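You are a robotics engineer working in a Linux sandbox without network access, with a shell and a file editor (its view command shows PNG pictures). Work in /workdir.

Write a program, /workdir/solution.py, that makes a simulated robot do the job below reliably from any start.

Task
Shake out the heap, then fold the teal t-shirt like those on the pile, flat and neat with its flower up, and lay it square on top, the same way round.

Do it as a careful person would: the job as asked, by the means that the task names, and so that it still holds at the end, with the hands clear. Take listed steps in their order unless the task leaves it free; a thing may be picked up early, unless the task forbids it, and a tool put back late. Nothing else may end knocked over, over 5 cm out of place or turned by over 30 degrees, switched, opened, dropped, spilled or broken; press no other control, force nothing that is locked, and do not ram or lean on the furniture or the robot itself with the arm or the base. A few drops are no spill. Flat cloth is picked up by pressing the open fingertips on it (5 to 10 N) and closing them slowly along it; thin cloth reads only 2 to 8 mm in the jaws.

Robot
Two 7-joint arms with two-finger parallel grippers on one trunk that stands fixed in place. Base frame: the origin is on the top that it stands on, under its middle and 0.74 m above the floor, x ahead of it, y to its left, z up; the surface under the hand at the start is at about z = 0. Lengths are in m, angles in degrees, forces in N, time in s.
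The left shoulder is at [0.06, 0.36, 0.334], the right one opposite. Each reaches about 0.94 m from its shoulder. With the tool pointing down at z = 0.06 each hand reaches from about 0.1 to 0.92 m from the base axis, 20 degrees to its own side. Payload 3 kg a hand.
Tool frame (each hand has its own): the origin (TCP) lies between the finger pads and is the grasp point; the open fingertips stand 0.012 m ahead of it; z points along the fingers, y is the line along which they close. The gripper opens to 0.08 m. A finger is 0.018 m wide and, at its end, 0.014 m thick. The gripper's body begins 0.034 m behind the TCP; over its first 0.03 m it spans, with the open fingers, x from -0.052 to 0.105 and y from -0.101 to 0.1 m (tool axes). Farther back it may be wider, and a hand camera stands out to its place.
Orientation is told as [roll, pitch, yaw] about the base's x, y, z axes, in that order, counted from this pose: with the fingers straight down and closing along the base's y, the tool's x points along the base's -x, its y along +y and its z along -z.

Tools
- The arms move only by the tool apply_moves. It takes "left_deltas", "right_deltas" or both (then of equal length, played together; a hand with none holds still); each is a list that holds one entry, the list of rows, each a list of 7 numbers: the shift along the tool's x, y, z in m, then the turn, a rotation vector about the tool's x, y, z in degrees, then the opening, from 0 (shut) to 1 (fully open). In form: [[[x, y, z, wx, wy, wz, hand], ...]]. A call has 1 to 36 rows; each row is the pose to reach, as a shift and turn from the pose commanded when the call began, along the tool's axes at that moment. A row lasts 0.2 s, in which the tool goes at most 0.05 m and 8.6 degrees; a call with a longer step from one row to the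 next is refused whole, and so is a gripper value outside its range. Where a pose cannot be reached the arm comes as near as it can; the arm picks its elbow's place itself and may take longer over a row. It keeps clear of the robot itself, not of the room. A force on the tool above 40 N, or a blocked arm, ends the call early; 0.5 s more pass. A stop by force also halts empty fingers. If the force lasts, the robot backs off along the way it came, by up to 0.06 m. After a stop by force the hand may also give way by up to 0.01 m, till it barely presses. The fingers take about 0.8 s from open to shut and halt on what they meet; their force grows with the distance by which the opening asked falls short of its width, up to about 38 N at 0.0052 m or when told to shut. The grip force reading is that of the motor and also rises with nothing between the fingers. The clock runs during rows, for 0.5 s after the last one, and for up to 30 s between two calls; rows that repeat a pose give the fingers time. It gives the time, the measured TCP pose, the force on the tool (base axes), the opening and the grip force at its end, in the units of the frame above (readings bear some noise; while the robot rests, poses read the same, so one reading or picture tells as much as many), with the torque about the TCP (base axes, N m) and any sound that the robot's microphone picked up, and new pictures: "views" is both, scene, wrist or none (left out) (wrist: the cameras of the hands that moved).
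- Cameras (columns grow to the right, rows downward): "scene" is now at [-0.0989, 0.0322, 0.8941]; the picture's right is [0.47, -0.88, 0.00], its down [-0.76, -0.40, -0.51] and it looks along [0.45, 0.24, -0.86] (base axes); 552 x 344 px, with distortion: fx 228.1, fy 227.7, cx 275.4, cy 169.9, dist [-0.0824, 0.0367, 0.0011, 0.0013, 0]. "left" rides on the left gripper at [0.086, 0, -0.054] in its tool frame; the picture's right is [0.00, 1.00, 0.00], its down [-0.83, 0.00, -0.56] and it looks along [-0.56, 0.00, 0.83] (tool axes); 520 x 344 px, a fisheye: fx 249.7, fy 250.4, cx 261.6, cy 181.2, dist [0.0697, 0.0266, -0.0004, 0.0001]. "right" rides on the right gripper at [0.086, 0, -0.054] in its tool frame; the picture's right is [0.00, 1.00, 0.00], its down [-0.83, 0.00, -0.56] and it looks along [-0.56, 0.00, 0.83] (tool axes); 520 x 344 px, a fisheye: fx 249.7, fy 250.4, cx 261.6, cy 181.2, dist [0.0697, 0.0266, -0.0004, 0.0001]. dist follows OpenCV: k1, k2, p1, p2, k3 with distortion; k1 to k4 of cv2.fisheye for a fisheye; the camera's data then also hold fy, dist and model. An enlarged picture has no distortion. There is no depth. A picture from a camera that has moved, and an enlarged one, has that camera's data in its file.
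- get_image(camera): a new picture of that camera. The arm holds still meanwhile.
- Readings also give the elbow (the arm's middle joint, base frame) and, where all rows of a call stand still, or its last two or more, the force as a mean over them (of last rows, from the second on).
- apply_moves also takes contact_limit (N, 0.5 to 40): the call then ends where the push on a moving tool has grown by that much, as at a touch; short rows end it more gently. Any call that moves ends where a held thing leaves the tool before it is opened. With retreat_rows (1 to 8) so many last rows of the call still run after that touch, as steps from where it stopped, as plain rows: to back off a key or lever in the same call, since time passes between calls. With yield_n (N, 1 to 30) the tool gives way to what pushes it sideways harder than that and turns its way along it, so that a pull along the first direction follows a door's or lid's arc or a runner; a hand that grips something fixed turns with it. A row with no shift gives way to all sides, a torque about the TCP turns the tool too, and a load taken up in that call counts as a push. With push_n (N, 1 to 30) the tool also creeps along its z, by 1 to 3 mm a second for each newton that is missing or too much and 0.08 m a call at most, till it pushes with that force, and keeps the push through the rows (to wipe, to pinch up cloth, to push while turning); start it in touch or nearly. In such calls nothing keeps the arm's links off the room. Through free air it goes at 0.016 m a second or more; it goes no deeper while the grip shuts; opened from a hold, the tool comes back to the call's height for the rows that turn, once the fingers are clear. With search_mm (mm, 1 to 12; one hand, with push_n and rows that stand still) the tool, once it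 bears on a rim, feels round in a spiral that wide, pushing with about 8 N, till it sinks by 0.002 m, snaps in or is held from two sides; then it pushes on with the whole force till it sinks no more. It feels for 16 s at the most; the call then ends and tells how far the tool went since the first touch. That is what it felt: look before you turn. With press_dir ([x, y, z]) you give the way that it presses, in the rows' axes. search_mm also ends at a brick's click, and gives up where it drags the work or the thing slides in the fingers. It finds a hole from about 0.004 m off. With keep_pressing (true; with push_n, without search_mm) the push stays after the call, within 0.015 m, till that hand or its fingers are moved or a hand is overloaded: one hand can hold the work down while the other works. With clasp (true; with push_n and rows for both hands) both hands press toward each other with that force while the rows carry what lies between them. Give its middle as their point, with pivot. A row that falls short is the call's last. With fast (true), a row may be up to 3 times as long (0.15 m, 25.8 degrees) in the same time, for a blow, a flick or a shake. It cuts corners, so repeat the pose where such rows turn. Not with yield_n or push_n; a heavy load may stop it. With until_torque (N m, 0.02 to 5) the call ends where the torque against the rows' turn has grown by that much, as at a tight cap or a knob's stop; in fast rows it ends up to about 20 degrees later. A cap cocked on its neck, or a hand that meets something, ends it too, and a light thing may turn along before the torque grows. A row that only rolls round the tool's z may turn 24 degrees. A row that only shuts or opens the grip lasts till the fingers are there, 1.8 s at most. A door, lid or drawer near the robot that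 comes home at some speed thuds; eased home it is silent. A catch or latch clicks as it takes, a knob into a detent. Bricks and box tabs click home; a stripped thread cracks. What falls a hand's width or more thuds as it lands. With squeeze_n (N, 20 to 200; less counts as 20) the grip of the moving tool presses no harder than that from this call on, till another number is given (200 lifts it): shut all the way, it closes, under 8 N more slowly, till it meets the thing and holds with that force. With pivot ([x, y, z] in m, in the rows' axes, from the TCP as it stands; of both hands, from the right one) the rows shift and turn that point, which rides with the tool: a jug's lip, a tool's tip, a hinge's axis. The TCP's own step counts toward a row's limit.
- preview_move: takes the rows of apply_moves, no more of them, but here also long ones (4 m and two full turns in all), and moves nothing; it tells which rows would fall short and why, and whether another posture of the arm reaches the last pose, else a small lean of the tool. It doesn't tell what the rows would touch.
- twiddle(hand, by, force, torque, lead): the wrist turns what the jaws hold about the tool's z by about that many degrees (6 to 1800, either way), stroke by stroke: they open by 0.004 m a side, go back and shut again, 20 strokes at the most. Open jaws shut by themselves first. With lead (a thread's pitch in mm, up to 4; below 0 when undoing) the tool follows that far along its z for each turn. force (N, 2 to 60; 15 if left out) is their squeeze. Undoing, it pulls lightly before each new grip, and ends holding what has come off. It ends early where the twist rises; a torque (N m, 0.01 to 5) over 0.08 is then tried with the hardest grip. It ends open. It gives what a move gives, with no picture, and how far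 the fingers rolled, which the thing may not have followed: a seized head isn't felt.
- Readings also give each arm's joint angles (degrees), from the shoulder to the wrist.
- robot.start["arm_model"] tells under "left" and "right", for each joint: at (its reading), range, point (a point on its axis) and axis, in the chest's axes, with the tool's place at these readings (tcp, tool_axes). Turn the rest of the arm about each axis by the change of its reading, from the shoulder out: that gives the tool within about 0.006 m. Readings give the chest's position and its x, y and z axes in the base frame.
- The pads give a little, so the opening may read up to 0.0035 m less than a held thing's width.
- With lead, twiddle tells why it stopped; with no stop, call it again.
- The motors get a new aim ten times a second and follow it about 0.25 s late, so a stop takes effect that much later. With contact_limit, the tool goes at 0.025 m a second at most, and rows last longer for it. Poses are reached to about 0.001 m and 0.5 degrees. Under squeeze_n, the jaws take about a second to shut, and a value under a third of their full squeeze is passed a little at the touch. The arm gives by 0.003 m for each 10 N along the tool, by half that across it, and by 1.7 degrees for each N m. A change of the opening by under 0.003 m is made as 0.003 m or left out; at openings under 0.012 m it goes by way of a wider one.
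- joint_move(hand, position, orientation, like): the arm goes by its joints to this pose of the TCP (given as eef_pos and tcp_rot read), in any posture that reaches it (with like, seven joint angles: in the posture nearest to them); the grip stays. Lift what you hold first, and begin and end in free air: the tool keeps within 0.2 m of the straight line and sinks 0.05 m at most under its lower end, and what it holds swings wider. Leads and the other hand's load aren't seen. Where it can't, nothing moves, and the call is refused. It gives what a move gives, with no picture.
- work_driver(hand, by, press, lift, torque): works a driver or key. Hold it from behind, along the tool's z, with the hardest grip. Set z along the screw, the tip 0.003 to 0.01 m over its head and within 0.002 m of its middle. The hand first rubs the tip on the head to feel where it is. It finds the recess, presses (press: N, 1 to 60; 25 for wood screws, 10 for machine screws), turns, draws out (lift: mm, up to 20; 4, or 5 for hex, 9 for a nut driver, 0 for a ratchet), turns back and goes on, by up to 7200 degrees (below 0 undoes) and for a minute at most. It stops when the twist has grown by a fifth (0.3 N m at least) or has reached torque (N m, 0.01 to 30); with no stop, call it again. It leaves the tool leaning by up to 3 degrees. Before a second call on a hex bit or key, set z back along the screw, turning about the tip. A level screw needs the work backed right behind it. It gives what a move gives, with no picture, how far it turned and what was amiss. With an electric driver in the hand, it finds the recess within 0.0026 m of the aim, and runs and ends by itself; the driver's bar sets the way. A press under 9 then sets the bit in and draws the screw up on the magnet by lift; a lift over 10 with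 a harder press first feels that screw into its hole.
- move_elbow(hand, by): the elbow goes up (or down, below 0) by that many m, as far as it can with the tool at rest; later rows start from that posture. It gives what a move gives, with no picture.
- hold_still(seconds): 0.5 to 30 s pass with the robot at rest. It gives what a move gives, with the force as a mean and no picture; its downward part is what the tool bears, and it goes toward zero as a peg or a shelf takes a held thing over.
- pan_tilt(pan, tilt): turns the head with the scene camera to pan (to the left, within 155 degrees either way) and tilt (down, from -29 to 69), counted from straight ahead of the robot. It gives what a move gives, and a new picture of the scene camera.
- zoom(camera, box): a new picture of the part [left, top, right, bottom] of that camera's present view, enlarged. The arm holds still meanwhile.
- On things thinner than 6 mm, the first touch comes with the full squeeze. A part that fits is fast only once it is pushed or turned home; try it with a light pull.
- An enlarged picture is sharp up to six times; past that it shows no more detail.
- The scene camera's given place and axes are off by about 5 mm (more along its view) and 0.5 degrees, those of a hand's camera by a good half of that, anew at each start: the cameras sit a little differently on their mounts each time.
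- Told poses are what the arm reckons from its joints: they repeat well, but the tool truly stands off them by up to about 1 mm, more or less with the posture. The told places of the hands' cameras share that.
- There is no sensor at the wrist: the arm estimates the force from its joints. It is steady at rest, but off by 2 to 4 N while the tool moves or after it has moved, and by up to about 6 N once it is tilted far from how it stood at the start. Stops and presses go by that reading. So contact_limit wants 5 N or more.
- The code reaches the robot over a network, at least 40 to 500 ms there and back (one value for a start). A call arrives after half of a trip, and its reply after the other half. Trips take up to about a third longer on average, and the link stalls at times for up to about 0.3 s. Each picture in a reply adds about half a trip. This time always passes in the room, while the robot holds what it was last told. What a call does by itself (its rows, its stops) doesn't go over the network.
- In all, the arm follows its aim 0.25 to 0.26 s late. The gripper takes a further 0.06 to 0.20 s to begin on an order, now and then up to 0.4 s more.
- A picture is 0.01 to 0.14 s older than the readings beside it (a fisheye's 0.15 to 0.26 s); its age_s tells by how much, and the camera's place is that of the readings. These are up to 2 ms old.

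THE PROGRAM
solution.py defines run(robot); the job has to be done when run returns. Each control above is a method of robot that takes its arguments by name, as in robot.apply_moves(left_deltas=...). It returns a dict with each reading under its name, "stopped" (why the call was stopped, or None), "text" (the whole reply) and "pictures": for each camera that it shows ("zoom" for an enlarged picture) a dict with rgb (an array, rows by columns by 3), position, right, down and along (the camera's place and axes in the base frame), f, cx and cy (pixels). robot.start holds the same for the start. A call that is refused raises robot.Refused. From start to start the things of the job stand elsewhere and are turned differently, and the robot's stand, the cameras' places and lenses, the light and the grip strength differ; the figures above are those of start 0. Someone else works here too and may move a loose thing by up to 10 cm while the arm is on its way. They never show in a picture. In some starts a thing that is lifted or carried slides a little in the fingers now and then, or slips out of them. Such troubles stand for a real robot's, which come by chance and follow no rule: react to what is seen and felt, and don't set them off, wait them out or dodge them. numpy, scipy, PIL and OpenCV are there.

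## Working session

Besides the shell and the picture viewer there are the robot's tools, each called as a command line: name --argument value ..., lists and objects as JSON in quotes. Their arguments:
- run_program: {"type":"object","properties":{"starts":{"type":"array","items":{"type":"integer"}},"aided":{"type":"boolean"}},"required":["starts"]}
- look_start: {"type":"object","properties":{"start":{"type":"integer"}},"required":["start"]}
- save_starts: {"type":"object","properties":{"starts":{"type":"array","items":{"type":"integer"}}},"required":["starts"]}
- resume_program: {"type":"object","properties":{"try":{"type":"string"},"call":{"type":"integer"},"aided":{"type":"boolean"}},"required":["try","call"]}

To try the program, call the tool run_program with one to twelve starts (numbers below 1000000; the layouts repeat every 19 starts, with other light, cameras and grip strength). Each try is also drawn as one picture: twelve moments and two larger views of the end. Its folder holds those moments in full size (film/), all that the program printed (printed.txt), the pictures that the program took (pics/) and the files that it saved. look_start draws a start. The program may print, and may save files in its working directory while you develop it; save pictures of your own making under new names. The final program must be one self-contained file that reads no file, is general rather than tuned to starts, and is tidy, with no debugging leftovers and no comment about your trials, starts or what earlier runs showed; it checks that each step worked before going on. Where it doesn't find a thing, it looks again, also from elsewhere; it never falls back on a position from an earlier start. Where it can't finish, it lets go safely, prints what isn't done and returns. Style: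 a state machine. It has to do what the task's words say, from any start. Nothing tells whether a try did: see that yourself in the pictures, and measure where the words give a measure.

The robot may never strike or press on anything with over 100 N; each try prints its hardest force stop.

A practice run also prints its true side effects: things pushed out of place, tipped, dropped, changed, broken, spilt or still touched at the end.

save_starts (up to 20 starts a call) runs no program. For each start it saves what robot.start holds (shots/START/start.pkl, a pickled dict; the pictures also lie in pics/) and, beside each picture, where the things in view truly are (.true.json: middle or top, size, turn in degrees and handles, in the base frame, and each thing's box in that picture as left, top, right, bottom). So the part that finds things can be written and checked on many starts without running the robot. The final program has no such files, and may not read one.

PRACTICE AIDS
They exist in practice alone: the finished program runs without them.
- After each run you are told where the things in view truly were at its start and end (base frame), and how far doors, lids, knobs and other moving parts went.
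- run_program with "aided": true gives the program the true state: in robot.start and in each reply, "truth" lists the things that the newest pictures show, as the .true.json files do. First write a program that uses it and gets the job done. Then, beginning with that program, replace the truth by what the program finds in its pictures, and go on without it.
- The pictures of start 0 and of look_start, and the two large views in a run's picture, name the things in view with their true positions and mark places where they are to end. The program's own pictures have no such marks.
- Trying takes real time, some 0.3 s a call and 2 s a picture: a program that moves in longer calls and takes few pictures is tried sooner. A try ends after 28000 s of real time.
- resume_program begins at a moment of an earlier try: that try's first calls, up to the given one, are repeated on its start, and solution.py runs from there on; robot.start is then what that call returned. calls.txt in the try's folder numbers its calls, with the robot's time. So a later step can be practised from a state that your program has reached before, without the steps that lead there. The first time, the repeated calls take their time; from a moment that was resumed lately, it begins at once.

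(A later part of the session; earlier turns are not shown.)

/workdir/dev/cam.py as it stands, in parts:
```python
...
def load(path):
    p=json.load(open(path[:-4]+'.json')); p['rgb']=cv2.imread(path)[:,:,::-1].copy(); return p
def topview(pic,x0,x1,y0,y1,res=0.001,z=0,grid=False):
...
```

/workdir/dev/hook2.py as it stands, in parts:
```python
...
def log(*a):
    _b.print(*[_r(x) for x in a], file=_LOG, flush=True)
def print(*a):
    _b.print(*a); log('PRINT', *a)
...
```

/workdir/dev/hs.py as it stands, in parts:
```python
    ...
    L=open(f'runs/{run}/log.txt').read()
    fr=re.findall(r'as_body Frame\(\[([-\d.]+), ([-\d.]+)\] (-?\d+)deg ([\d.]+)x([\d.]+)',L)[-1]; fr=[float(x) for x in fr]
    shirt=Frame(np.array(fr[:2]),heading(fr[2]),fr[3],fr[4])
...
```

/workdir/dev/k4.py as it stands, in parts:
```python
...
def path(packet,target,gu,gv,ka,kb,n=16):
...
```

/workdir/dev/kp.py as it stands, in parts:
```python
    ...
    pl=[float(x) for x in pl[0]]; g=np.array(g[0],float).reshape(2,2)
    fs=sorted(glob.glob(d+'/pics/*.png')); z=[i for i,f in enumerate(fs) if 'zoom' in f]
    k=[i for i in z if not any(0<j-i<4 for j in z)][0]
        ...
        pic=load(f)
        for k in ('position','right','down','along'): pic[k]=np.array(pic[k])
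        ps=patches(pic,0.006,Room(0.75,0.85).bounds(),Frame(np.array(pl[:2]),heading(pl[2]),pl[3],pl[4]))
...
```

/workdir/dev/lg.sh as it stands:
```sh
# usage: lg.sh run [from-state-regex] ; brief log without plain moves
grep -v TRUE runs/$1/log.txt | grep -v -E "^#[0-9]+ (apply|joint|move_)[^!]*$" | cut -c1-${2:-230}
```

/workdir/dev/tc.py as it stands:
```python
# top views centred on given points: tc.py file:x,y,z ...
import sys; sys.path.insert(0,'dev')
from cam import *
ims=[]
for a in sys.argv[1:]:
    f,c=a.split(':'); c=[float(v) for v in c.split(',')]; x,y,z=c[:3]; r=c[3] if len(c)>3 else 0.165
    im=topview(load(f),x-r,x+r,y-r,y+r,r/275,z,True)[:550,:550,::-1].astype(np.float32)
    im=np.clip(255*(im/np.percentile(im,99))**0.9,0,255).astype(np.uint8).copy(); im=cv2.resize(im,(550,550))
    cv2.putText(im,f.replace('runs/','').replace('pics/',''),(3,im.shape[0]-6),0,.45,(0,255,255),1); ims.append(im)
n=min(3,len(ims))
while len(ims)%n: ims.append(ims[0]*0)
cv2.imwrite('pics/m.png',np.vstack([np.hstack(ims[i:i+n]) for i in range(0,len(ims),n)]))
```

```bash
cd /workdir; P=runs/039_start42/pics; python3 dev/tc.py $P/152_left.png:0.13,0.57,0.055 $P/164_left.png:0.13,0.57,0.055 $P/175_left.png:0.13,0.57,0.055 $P/186_left.png:0.13,0.57,0.055 runs/044_start86/pics/169_right.png:0.223,0.153,0.055 runs/044_start87/pics/151_left.png:0.248,0.52,0.055; grep -n "self.ears =" -B3 -A4 runs/039_start42/solution.py; sed -n '/def drawing_way/,/def tow/p' runs/039_start42/solution.py;  grep -E "draw |let_go|pinch" runs/039_start42/log.txt | cut -c1-200; grep -E "^#(19|20|21|22|29|3[0-2]|39|4[0-2]) " runs/039_start42/log.txt | cut -c1-150
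```

```text
859-        self.holder = self.grips = None
860-        self.passes = self.spreads = self.nudges = self.stackings = 0
861-        self.shirt = self.patch = self.chest = None
862:        self.packet = self.flower = self.ears = self.goal = None
863-        self.sides_left = []
864-
865-    def run(self):
866-        state, troubles, misses = self.survey, 0, 0
--
1464-        pile, edge = self.room.pile, np.column_stack(packet.local(patch.edge))
1465-        self.packet, self.nudges = packet, 0
1466-        self.flower = packet.local(flowers[0][0]), flowers[0][1] - angle_of(packet.along)
1467:        self.ears = {side: (edge[np.argmax(edge @ [-1, side])], -45 * side) for side in (1, -1)}
1468-        self.ears.update({2 * side: ((0.15, patch.sides(packet, 0.15)[side > 0]), -90 * side) for side in (1, -1)})
1469-        self.goal = Frame(pile.point((pile.length - packet.length) / 2 + 0.005), pile.along, packet.length, packet.width)
1470-        return self.tow
1471-
    def drawing_way(self, ear, track):
        """A hand and its way to pinch the packet by an ear and to draw it along a track; None if there is no room.

        On the way the ear is held high, so that the packet comes onto the pile without pushing it along.
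        """
        room, top, (held, bite) = self.room, self.room.pile_top, self.ear(self.packet, ear)
        floor = top - 0.004 if room.pile.outside(held) < 0.01 else 0.0
        heights = [min(np.interp(np.linalg.norm(p - track[-1][0]), [0.0, 0.075], [top + 0.03, top + 0.105]),
                       np.interp(room.pile.outside(p), [0.0, 0.03, 0.12], [top + 0.105, top + 0.05, 0.03]),
                       floor + 0.028 + 0.6 * np.linalg.norm(p - held)) for p, _ in track]
        for hand in sorted(HANDS, key=lambda h: np.linalg.norm(track[-1][0] - self.rig.arms[h].shoulder)):
            offers = []
            for skew, share, twist in itertools.product((0, 20, -20, 40, -40), (0.0, 0.5, 1.0), (0, 25, -25)):
                spot = held + 0.006 * turned(bite, skew)
                for cost, axes in self.scoops(-turned(bite, skew), 8):
                    onward = [at(spot, floor + 0.028)] + [
                        (at(place, z), leaning(0.0, share * self.lean(hand, place)) @ TOOL_DOWN @ turn(UP, spin + twist * k / len(track)) @ axes)
                        for k, ((place, spin), z) in enumerate(zip(track, heights))]
                    offers.append(self.pinch_offer(cost + 0.3 * abs(skew) + 0.8 * abs(twist) + 10 * share, spot, axes, onward, floor + 0.004))
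            for clearance in (0.022, 0.01, 0.0):
                room.pile_top = top + clearance
                ways = self.rig.choose({hand: offers})
                room.pile_top = top
                if ways:
                    return hand, ways[hand]
        return None

    def draw(self, ear, track):
        """Draws the packet along a track by an ear; tells whether there was room for that."""
        rig, packet, (held, bite) = self.rig, self.packet, self.ear(self.packet, ear)
        hand, way = self.drawing_way(ear, track) or (None, None)
        if hand is None:
            return False
        self.pinch({hand: way}, 0.045, 0.018 * bite, 0.016)
        try:
            rig.move({hand: way[2:-1]}, speed=0.15)
        finally:
            place, spin = min([(held, 0.0)] + track, key=lambda point: np.linalg.norm(point[0] - rig.place(hand)[:2]))
            self.packet = packet.moved(held, place, spin)
        self.let_go([hand], 0.04)
        return True

    def tow(self):
   draw 1 [[[0.323, 0.167], -14], [[0.32, 0.23], -22], [[0.317, 0.283], -27], [[0.312, 0.329], -30], [[0.303, 0.37], -31], [[0.289, 0.41], -30], [[0.268, 0.45], -27], [[0.24, 0.493], -24], [[0.204, 0.
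   pinch {'left': [[0.33, 0.082, 0.019], 2.983, [-0.251, -0.148, -0.957]]}
   let_go {'left': [[0.074, 0.683, 0.072], -5.958, [-0.274, -0.178, -0.945]]}
   draw -1 [[[0.06, 0.525], -3], [[0.042, 0.519], -5], [[0.024, 0.514], -8], [[0.006, 0.508], -10]]
   pinch {'left': [[0.084, 0.531, 0.058], 98.914, [0.207, -0.683, -0.7]]}
   let_go {'left': [[0.006, 0.508, 0.072], 88.972, [0.086, -0.709, -0.7]]}
   draw 2 [[[0.146, 0.64], -2], [[0.154, 0.64], -4], [[0.161, 0.64], -6], [[0.169, 0.64], -7]]
   pinch {'left': [[0.14, 0.634, 0.058], 14.106, [-0.456, -0.239, -0.858]]}
   let_go {'left': [[0.169, 0.64, 0.072], 6.806, [-0.482, -0.179, -0.858]]}
   draw -2 [[[0.135, 0.489], 0], [[0.137, 0.486], 0], [[0.139, 0.483], 1], [[0.141, 0.48], 1]]
   pinch {'left': [[0.129, 0.497, 0.058], 32.206, [-0.651, -0.294, -0.7]]}
   let_go {'left': [[0.141, 0.48, 0.072], 33.046, [-0.646, -0.303, -0.7]]}
#19 apply n=12 t=266.0 w=172 | l 0.099 0.537 0.062 F -0.5 -2.7 13.6 w 0.0081 q -57 8 -29 164 22 55 -12
#20 apply n=5 t=268.3 w=203 | l 0.006 0.507 0.069 F 0.2 -3.3 2.4 w 0.0075 q -64 4 -40 168 -3 54 -16
#21 apply n=1 t=269.5 w=215 | l 0.006 0.507 0.069 F -0.6 -3.7 1.4 w 0.0403 q -64 4 -40 168 -3 54 -16
#22 apply n=3 t=270.8 w=225 | l 0.000 0.556 0.119 F 1.2 -3.5 0.8 w 0.0403 q -64 -3 -40 160 -7 67 -12
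#29 apply n=12 t=284.7 w=270 | l 0.149 0.616 0.063 F 1.9 -5.0 7.9 w 0.0067 q -41 7 -22 161 -24 41 -30
#30 apply n=3 t=285.9 w=281 | l 0.167 0.640 0.070 F 0.3 -1.9 4.0 w 0.0064 q -40 8 -20 157 -25 43 -34
#31 apply n=1 t=287.1 w=290 | l 0.168 0.640 0.070 F 1.0 -1.8 4.1 w 0.0394 q -40 8 -20 157 -25 43 -34
#32 apply n=3 t=288.3 w=295 | l 0.201 0.654 0.131 F 0.8 -1.6 1.9 w 0.0394 q -38 -0 -19 152 -22 56 -35
#39 apply n=12 t=304.0 w=344 | l 0.130 0.517 0.069 F 2.7 -1.9 3.8 w 0.0061 q -40 4 -10 168 -22 53 6
#40 apply n=3 t=305.8 w=360 | l 0.140 0.481 0.072 F 3.2 -2.4 3.6 w 0.0052 q -37 1 -7 171 -17 53 9
#41 apply n=1 t=307.0 w=368 | l 0.140 0.481 0.072 F 3.1 -2.7 3.5 w 0.0400 q -37 1 -7 171 -16 53 8
#42 apply n=3 t=308.2 w=375 | l 0.186 0.501 0.120 F 1.5 -3.5 3.2 w 0.0400 q -34 -5 -5 164 -12 66 6
```

View /workdir/pics/m.png

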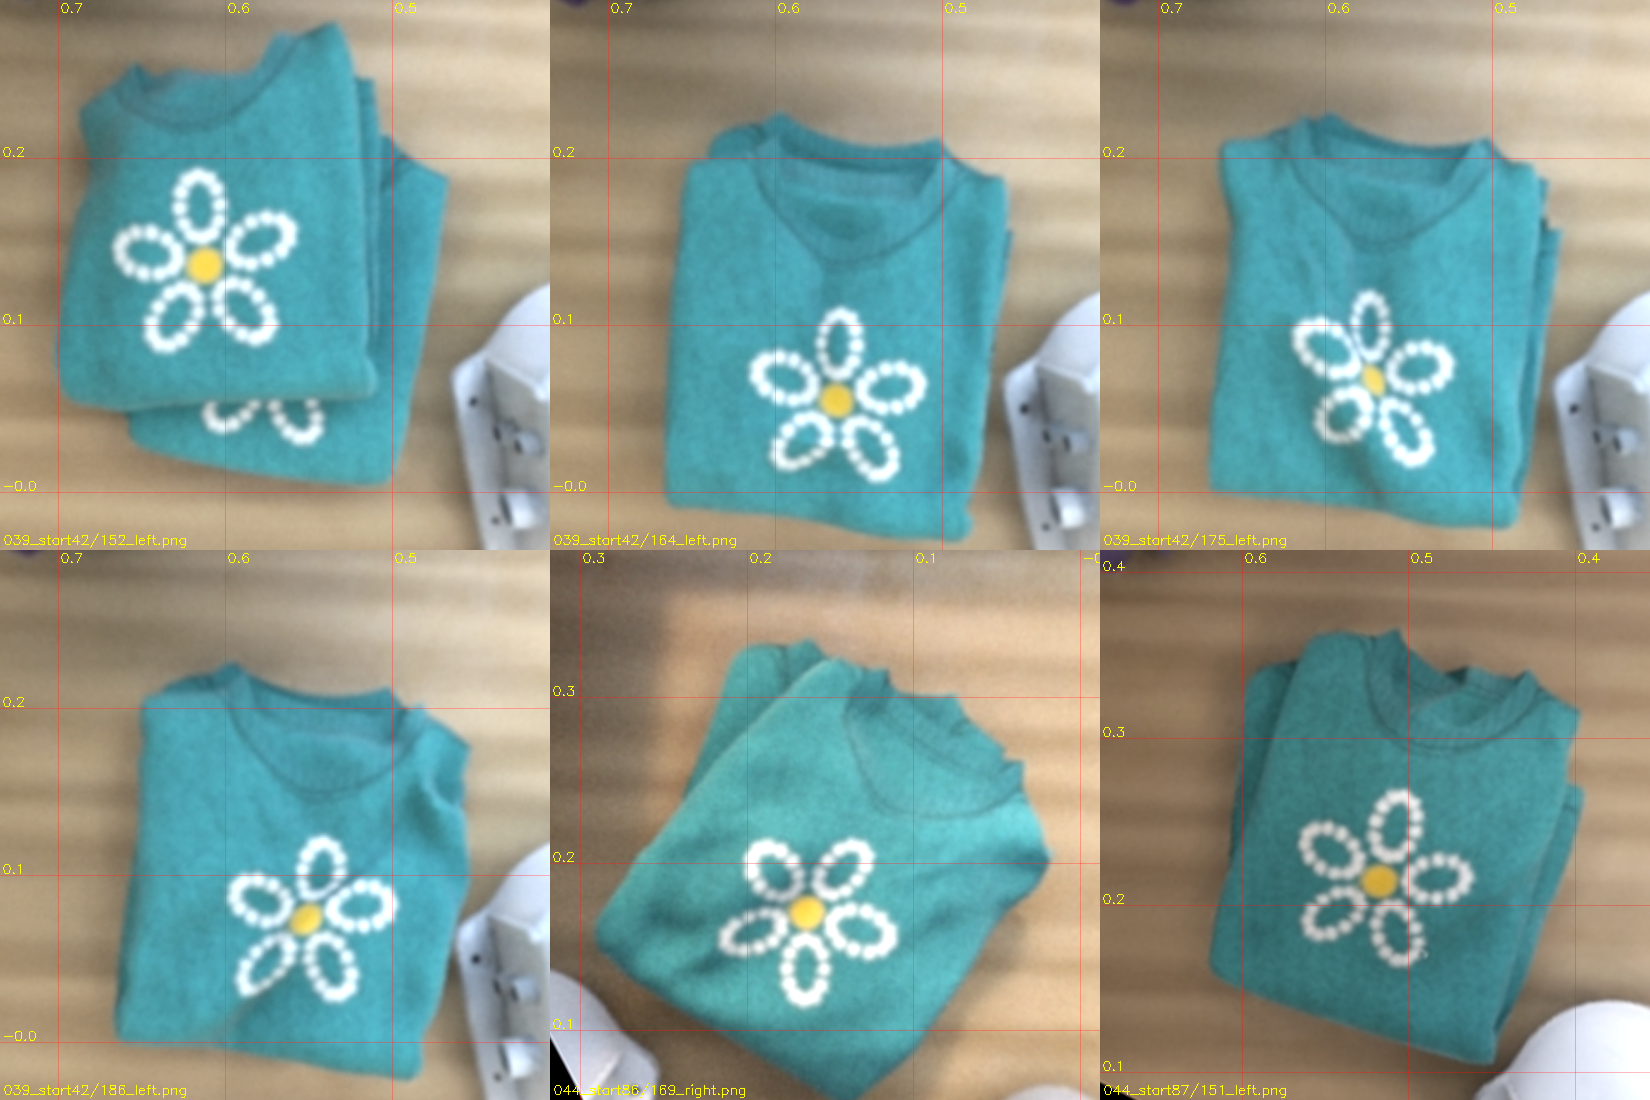

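```bash
cd /workdir; cat > dev/sp.py <<'E'
# strips and packets of runs: sp.py run...
import sys,glob,json,re,subprocess,numpy as np
args=[]
for run in sys.argv[1:]:
    d='runs/'+run; L=open(d+'/log.txt').read()
    fs=[f for f in sorted(glob.glob(d+'/pics/*.png')) if 'scene' not in f and 'zoom' not in f]
    z={f:json.load(open(f[:-4]+'.json'))['position'] for f in fs}
    k=[i for i,f in enumerate(fs[:-2]) if i>6 and f.endswith('left.png') and fs[i+1]==f.replace('left','right') and 0.22<z[f][2]<0.42]
    if not k: continue
    k=k[-1]; b=[float(x) for x in re.findall(r'as_body Frame\(\[([-\d.]+), ([-\d.]+)\]',L)[-1]]
    args+=[f'{fs[k-1]}:{b[0]-0.22},{b[1]},0.006,0.24',f'{fs[k+2]}:{b[0]-0.2},{b[1]},0.02,0.16']
    print(run,fs[k-1][-14:],fs[k+2][-14:])
import cv2
sys.path.insert(0,'dev'); from cam import *
ims=[]
for a in args:
    f,c=a.split(':'); x,y,z,r=[float(v) for v in c.split(',')]; w=r*0.62 if r>0.2 else r*0.85
    im=topview(load(f),x-r,x+r,y-w,y+w,r/250,z,False)[:500,:,::-1].astype(np.float32)
    im=np.clip(255*(im/np.percentile(im,99))**0.9,0,255).astype(np.uint8).copy(); im=cv2.resize(im,(310 if r>0.2 else 425,500))
    cv2.putText(im,f.replace('runs/','').replace('pics/',''),(3,494),0,.45,(0,0,255),1); ims.append(im)
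ims=[np.hstack(ims[i:i+2]) for i in range(0,len(ims),2)]
while len(ims)%2: ims.append(ims[0]*0)
cv2.imwrite('pics/m.png',np.vstack([np.hstack(ims[i:i+2]) for i in range(0,len(ims),2)]))
E
python3 dev/sp.py 044_start85 044_start92 044_start91 044_start86 044_start84 044_start98; for s in 85 92 91; do sh dev/lg.sh 044_start$s 230 | awk '/STATE fold_side/{p=1} p' | grep -v -E "PILE|table_edges" | head -28; done
```

```text
044_start85 /157_right.png /169_right.png
044_start92 /160_right.png /173_right.png
044_start91 /121_right.png /135_right.png
044_start86 /142_right.png /154_right.png
044_start84 /112_right.png /126_right.png
044_start98 /259_right.png /271_right.png
STATE fold_side after call 105 wall 2051
   pinch {'left': [[0.347, -0.31, 0.013], -2.033, [0.174, -0.006, -0.985]], 'right': [[0.641, -0.291, 0.013], -2.033, [0.174, -0.006, -0.985]]}
   excess 1.0 allow 0.0 u0 0.323 [7, 6, 4]
   let_go {'left': [[0.352, -0.175, 0.037], -2.033, [0.174, -0.006, -0.985]], 'right': [[0.645, -0.181, 0.025], -2.033, [0.174, -0.006, -0.985]]}
   excess 1.0 allow 0.0 u0 0.03 [-11, -8, -2, 2, 4, 4, 7, 6, 6, 6, 3, -4]
STATE fold_side after call 116 wall 2146
   pinch {'left': [[0.361, 0.075, 0.012], -2.033, [0.0, 0.0, -1.0]], 'right': [[0.651, 0.003, 0.014], -2.033, [0.342, -0.012, -0.94]]}
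   excess -1.0 allow -0.002 u0 0.323 [14, 15, 19]
   let_go {'left': [[0.354, -0.128, 0.042], -2.948, [0.134, -0.222, -0.966]], 'right': [[0.647, -0.107, 0.025], -2.033, [0.342, -0.012, -0.94]]}
   excess -1.0 allow -0.002 u0 0.03 [-6, -5, -3, 0, 1, 0, 1, -1, 0, 3, 6, 9]
STATE fold_half after call 127 wall 2233
   pinch {'left': [[0.303, -0.045, 0.016], -107.033, [0.083, -0.026, -0.996]], 'right': [[0.289, -0.203, 0.019], -62.033, [-0.168, 0.477, -0.863]]}
   let_go {'left': [[0.554, -0.06, 0.036], -107.033, [0.083, -0.026, -0.996]], 'right': [[0.557, -0.219, 0.036], -56.964, [0.286, 0.477, -0.831]]}
STATE check_packet after call 135 wall 2365
   as_folded Frame([0.508, -0.239] 93deg 0.214x0.197) [0.49, -0.149] 31.807 0.035
   flowers [[[0.49, -0.149], -1, 0.88]]
PRINT check_packet: the top of the packet does not lie smooth and straight
STATE recover after call 138 wall 2373
   as_folded Frame([0.14, 0.232] -15deg 0.222x0.184) [0.205, 0.216] 41.395 0.037
   as_folded Frame([0.14, 0.232] -15deg 0.222x0.184) [0.205, 0.216] 41.395 0.037
STATE grab after call 142 wall 2383
   pinch {'right': [[0.492, -0.134, 0.012], 0.0, [0.0, 0.0, -1.0]]}
STATE hang after call 151 wall 2494
DEV STOP
PRINT The shirt lies folded on the pile.
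STATE fold_side after call 103 wall 2055
   pinch {'left': [[0.381, -0.349, 0.014], -9.033, [0.338, -0.054, -0.94]], 'right': [[0.66, -0.304, 0.014], -21.033, [0.319, -0.123, -0.94]]}
   excess 1.0 allow 0.0 u0 0.321 [34, 36, 38]
   let_go {'left': [[0.373, -0.181, 0.037], -9.033, [0.338, -0.054, -0.94]], 'right': [[0.655, -0.204, 0.025], -21.033, [0.319, -0.123, -0.94]]}
   excess 1.0 allow 0.0 u0 0.03 [-13, -11, -7, -4, -3, -2, -4, -3, -5, -8, -6, -11]
STATE fold_side after call 116 wall 2154
   pinch {'left': [[0.655, -0.021, 0.014], 2.967, [0.342, 0.018, -0.94]], 'right': [[0.363, 0.008, 0.013], 2.967, [0.173, 0.009, -0.985]]}
   excess -1.0 allow 0.004 u0 0.321 [17, 18, 19]
   let_go {'left': [[0.66, -0.12, 0.025], 2.967, [0.342, 0.018, -0.94]], 'right': [[0.371, -0.14, 0.037], 2.967, [0.173, 0.009, -0.985]]}
   excess -1.0 allow 0.004 u0 0.03 [-4, -5, -2, 1, 2, 5, 6, 5, 6, 11, 12, 13]
STATE fold_half after call 130 wall 2250
   pinch {'left': [[0.308, -0.086, 0.016], -102.033, [0.085, -0.018, -0.996]], 'right': [[0.305, -0.242, 0.019], -57.033, [-0.209, 0.461, -0.863]]}
   let_go {'left': [[0.561, -0.085, 0.036], -102.74, [0.34, -0.018, -0.94]], 'right': [[0.579, -0.239, 0.036], -51.449, [0.251, 0.461, -0.852]]}
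STATE check_packet after call 138 wall 2438
   as_folded Frame([0.425, -0.168] 4deg 0.217x0.182) [0.519, -0.173] 38.39 0.034
   flowers [[[0.519, -0.173], 5, 0.95]]
PRINT check_packet: the top of the packet does not lie smooth and straight
STATE recover after call 141 wall 2445
   as_folded Frame([0.124, 0.153] -6deg 0.220x0.183) [0.191, 0.147] 43.869 0.037
   as_folded Frame([0.124, 0.153] -6deg 0.220x0.183) [0.191, 0.147] 43.869 0.037
STATE grab after call 145 wall 2459
   pinch {'right': [[0.51, -0.166, 0.012], 0.0, [0.0, 0.0, -1.0]]}
STATE hang after call 154 wall 2531
DEV STOP
PRINT The shirt lies folded on the pile.
STATE fold_side after call 74 wall 1732
   pinch {'left': [[0.251, -0.162, 0.012], -5.47, [0.0, 0.0, -1.0]], 'right': [[0.545, -0.13, 0.014], -5.47, [0.34, -0.033, -0.94]]}
   excess 1.0 allow 0.0 u0 0.322 [-3, -3, -3]
   let_go {'left': [[0.27, 0.032, 0.037], -5.47, [0.0, 0.0, -1.0]], 'right': [[0.556, -0.021, 0.025], -5.47, [0.34, -0.033, -0.94]]}
   excess 1.0 allow 0.0 u0 0.03 [-4, -3, -3, 0, 1, 1, 2, 3, 3, 1, 2, 2]
STATE fold_side after call 85 wall 1868
   pinch {'left': [[0.554, 0.142, 0.014], 18.53, [0.324, 0.109, -0.94]], 'right': [[0.285, 0.196, 0.014], 174.53, [0.34, -0.033, -0.94]]}
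   excess -1.0 allow -0.002 u0 0.322 [-9, -9, -11]
   let_go {'left': [[0.547, 0.069, 0.025], 18.53, [0.324, 0.109, -0.94]], 'right': [[0.276, 0.098, 0.037], 174.53, [0.34, -0.033, -0.94]]}
   excess -1.0 allow -0.002 u0 0.03 [-21, -28, -23, -15, -13, -13, -14, -13, -14, -14, -14, -12]
STATE fold_half after call 96 wall 1997
   pinch {'left': [[0.228, 0.111, 0.019], 54.53, [-0.36, -0.612, -0.704]], 'right': [[0.2, -0.03, 0.018], 99.53, [0.126, -0.241, -0.962]]}
   let_go {'left': [[0.471, 0.087, 0.036], 48.745, [0.04, -0.612, -0.79]], 'right': [[0.471, -0.058, 0.036], 100.095, [0.371, -0.241, -0.897]]}
STATE check_packet after call 105 wall 2171
   as_folded None [0.413, 0.032] 33.293 0.03
   flowers [[[0.413, 0.032], -19, 0.85]]
PRINT check_packet: the packet is not square
STATE recover after call 108 wall 2178
   as_folded Frame([0.011, 0.629] -30deg 0.218x0.180) [0.069, 0.594] 44.753 0.036
   as_folded Frame([0.011, 0.629] -30deg 0.218x0.180) [0.069, 0.594] 44.753 0.036
STATE grab after call 112 wall 2187
   pinch {'right': [[0.419, 0.044, 0.012], 0.0, [0.0, 0.0, -1.0]]}
STATE hang after call 121 wall 2293
DEV STOP
PRINT The shirt lies folded on the pile.
```

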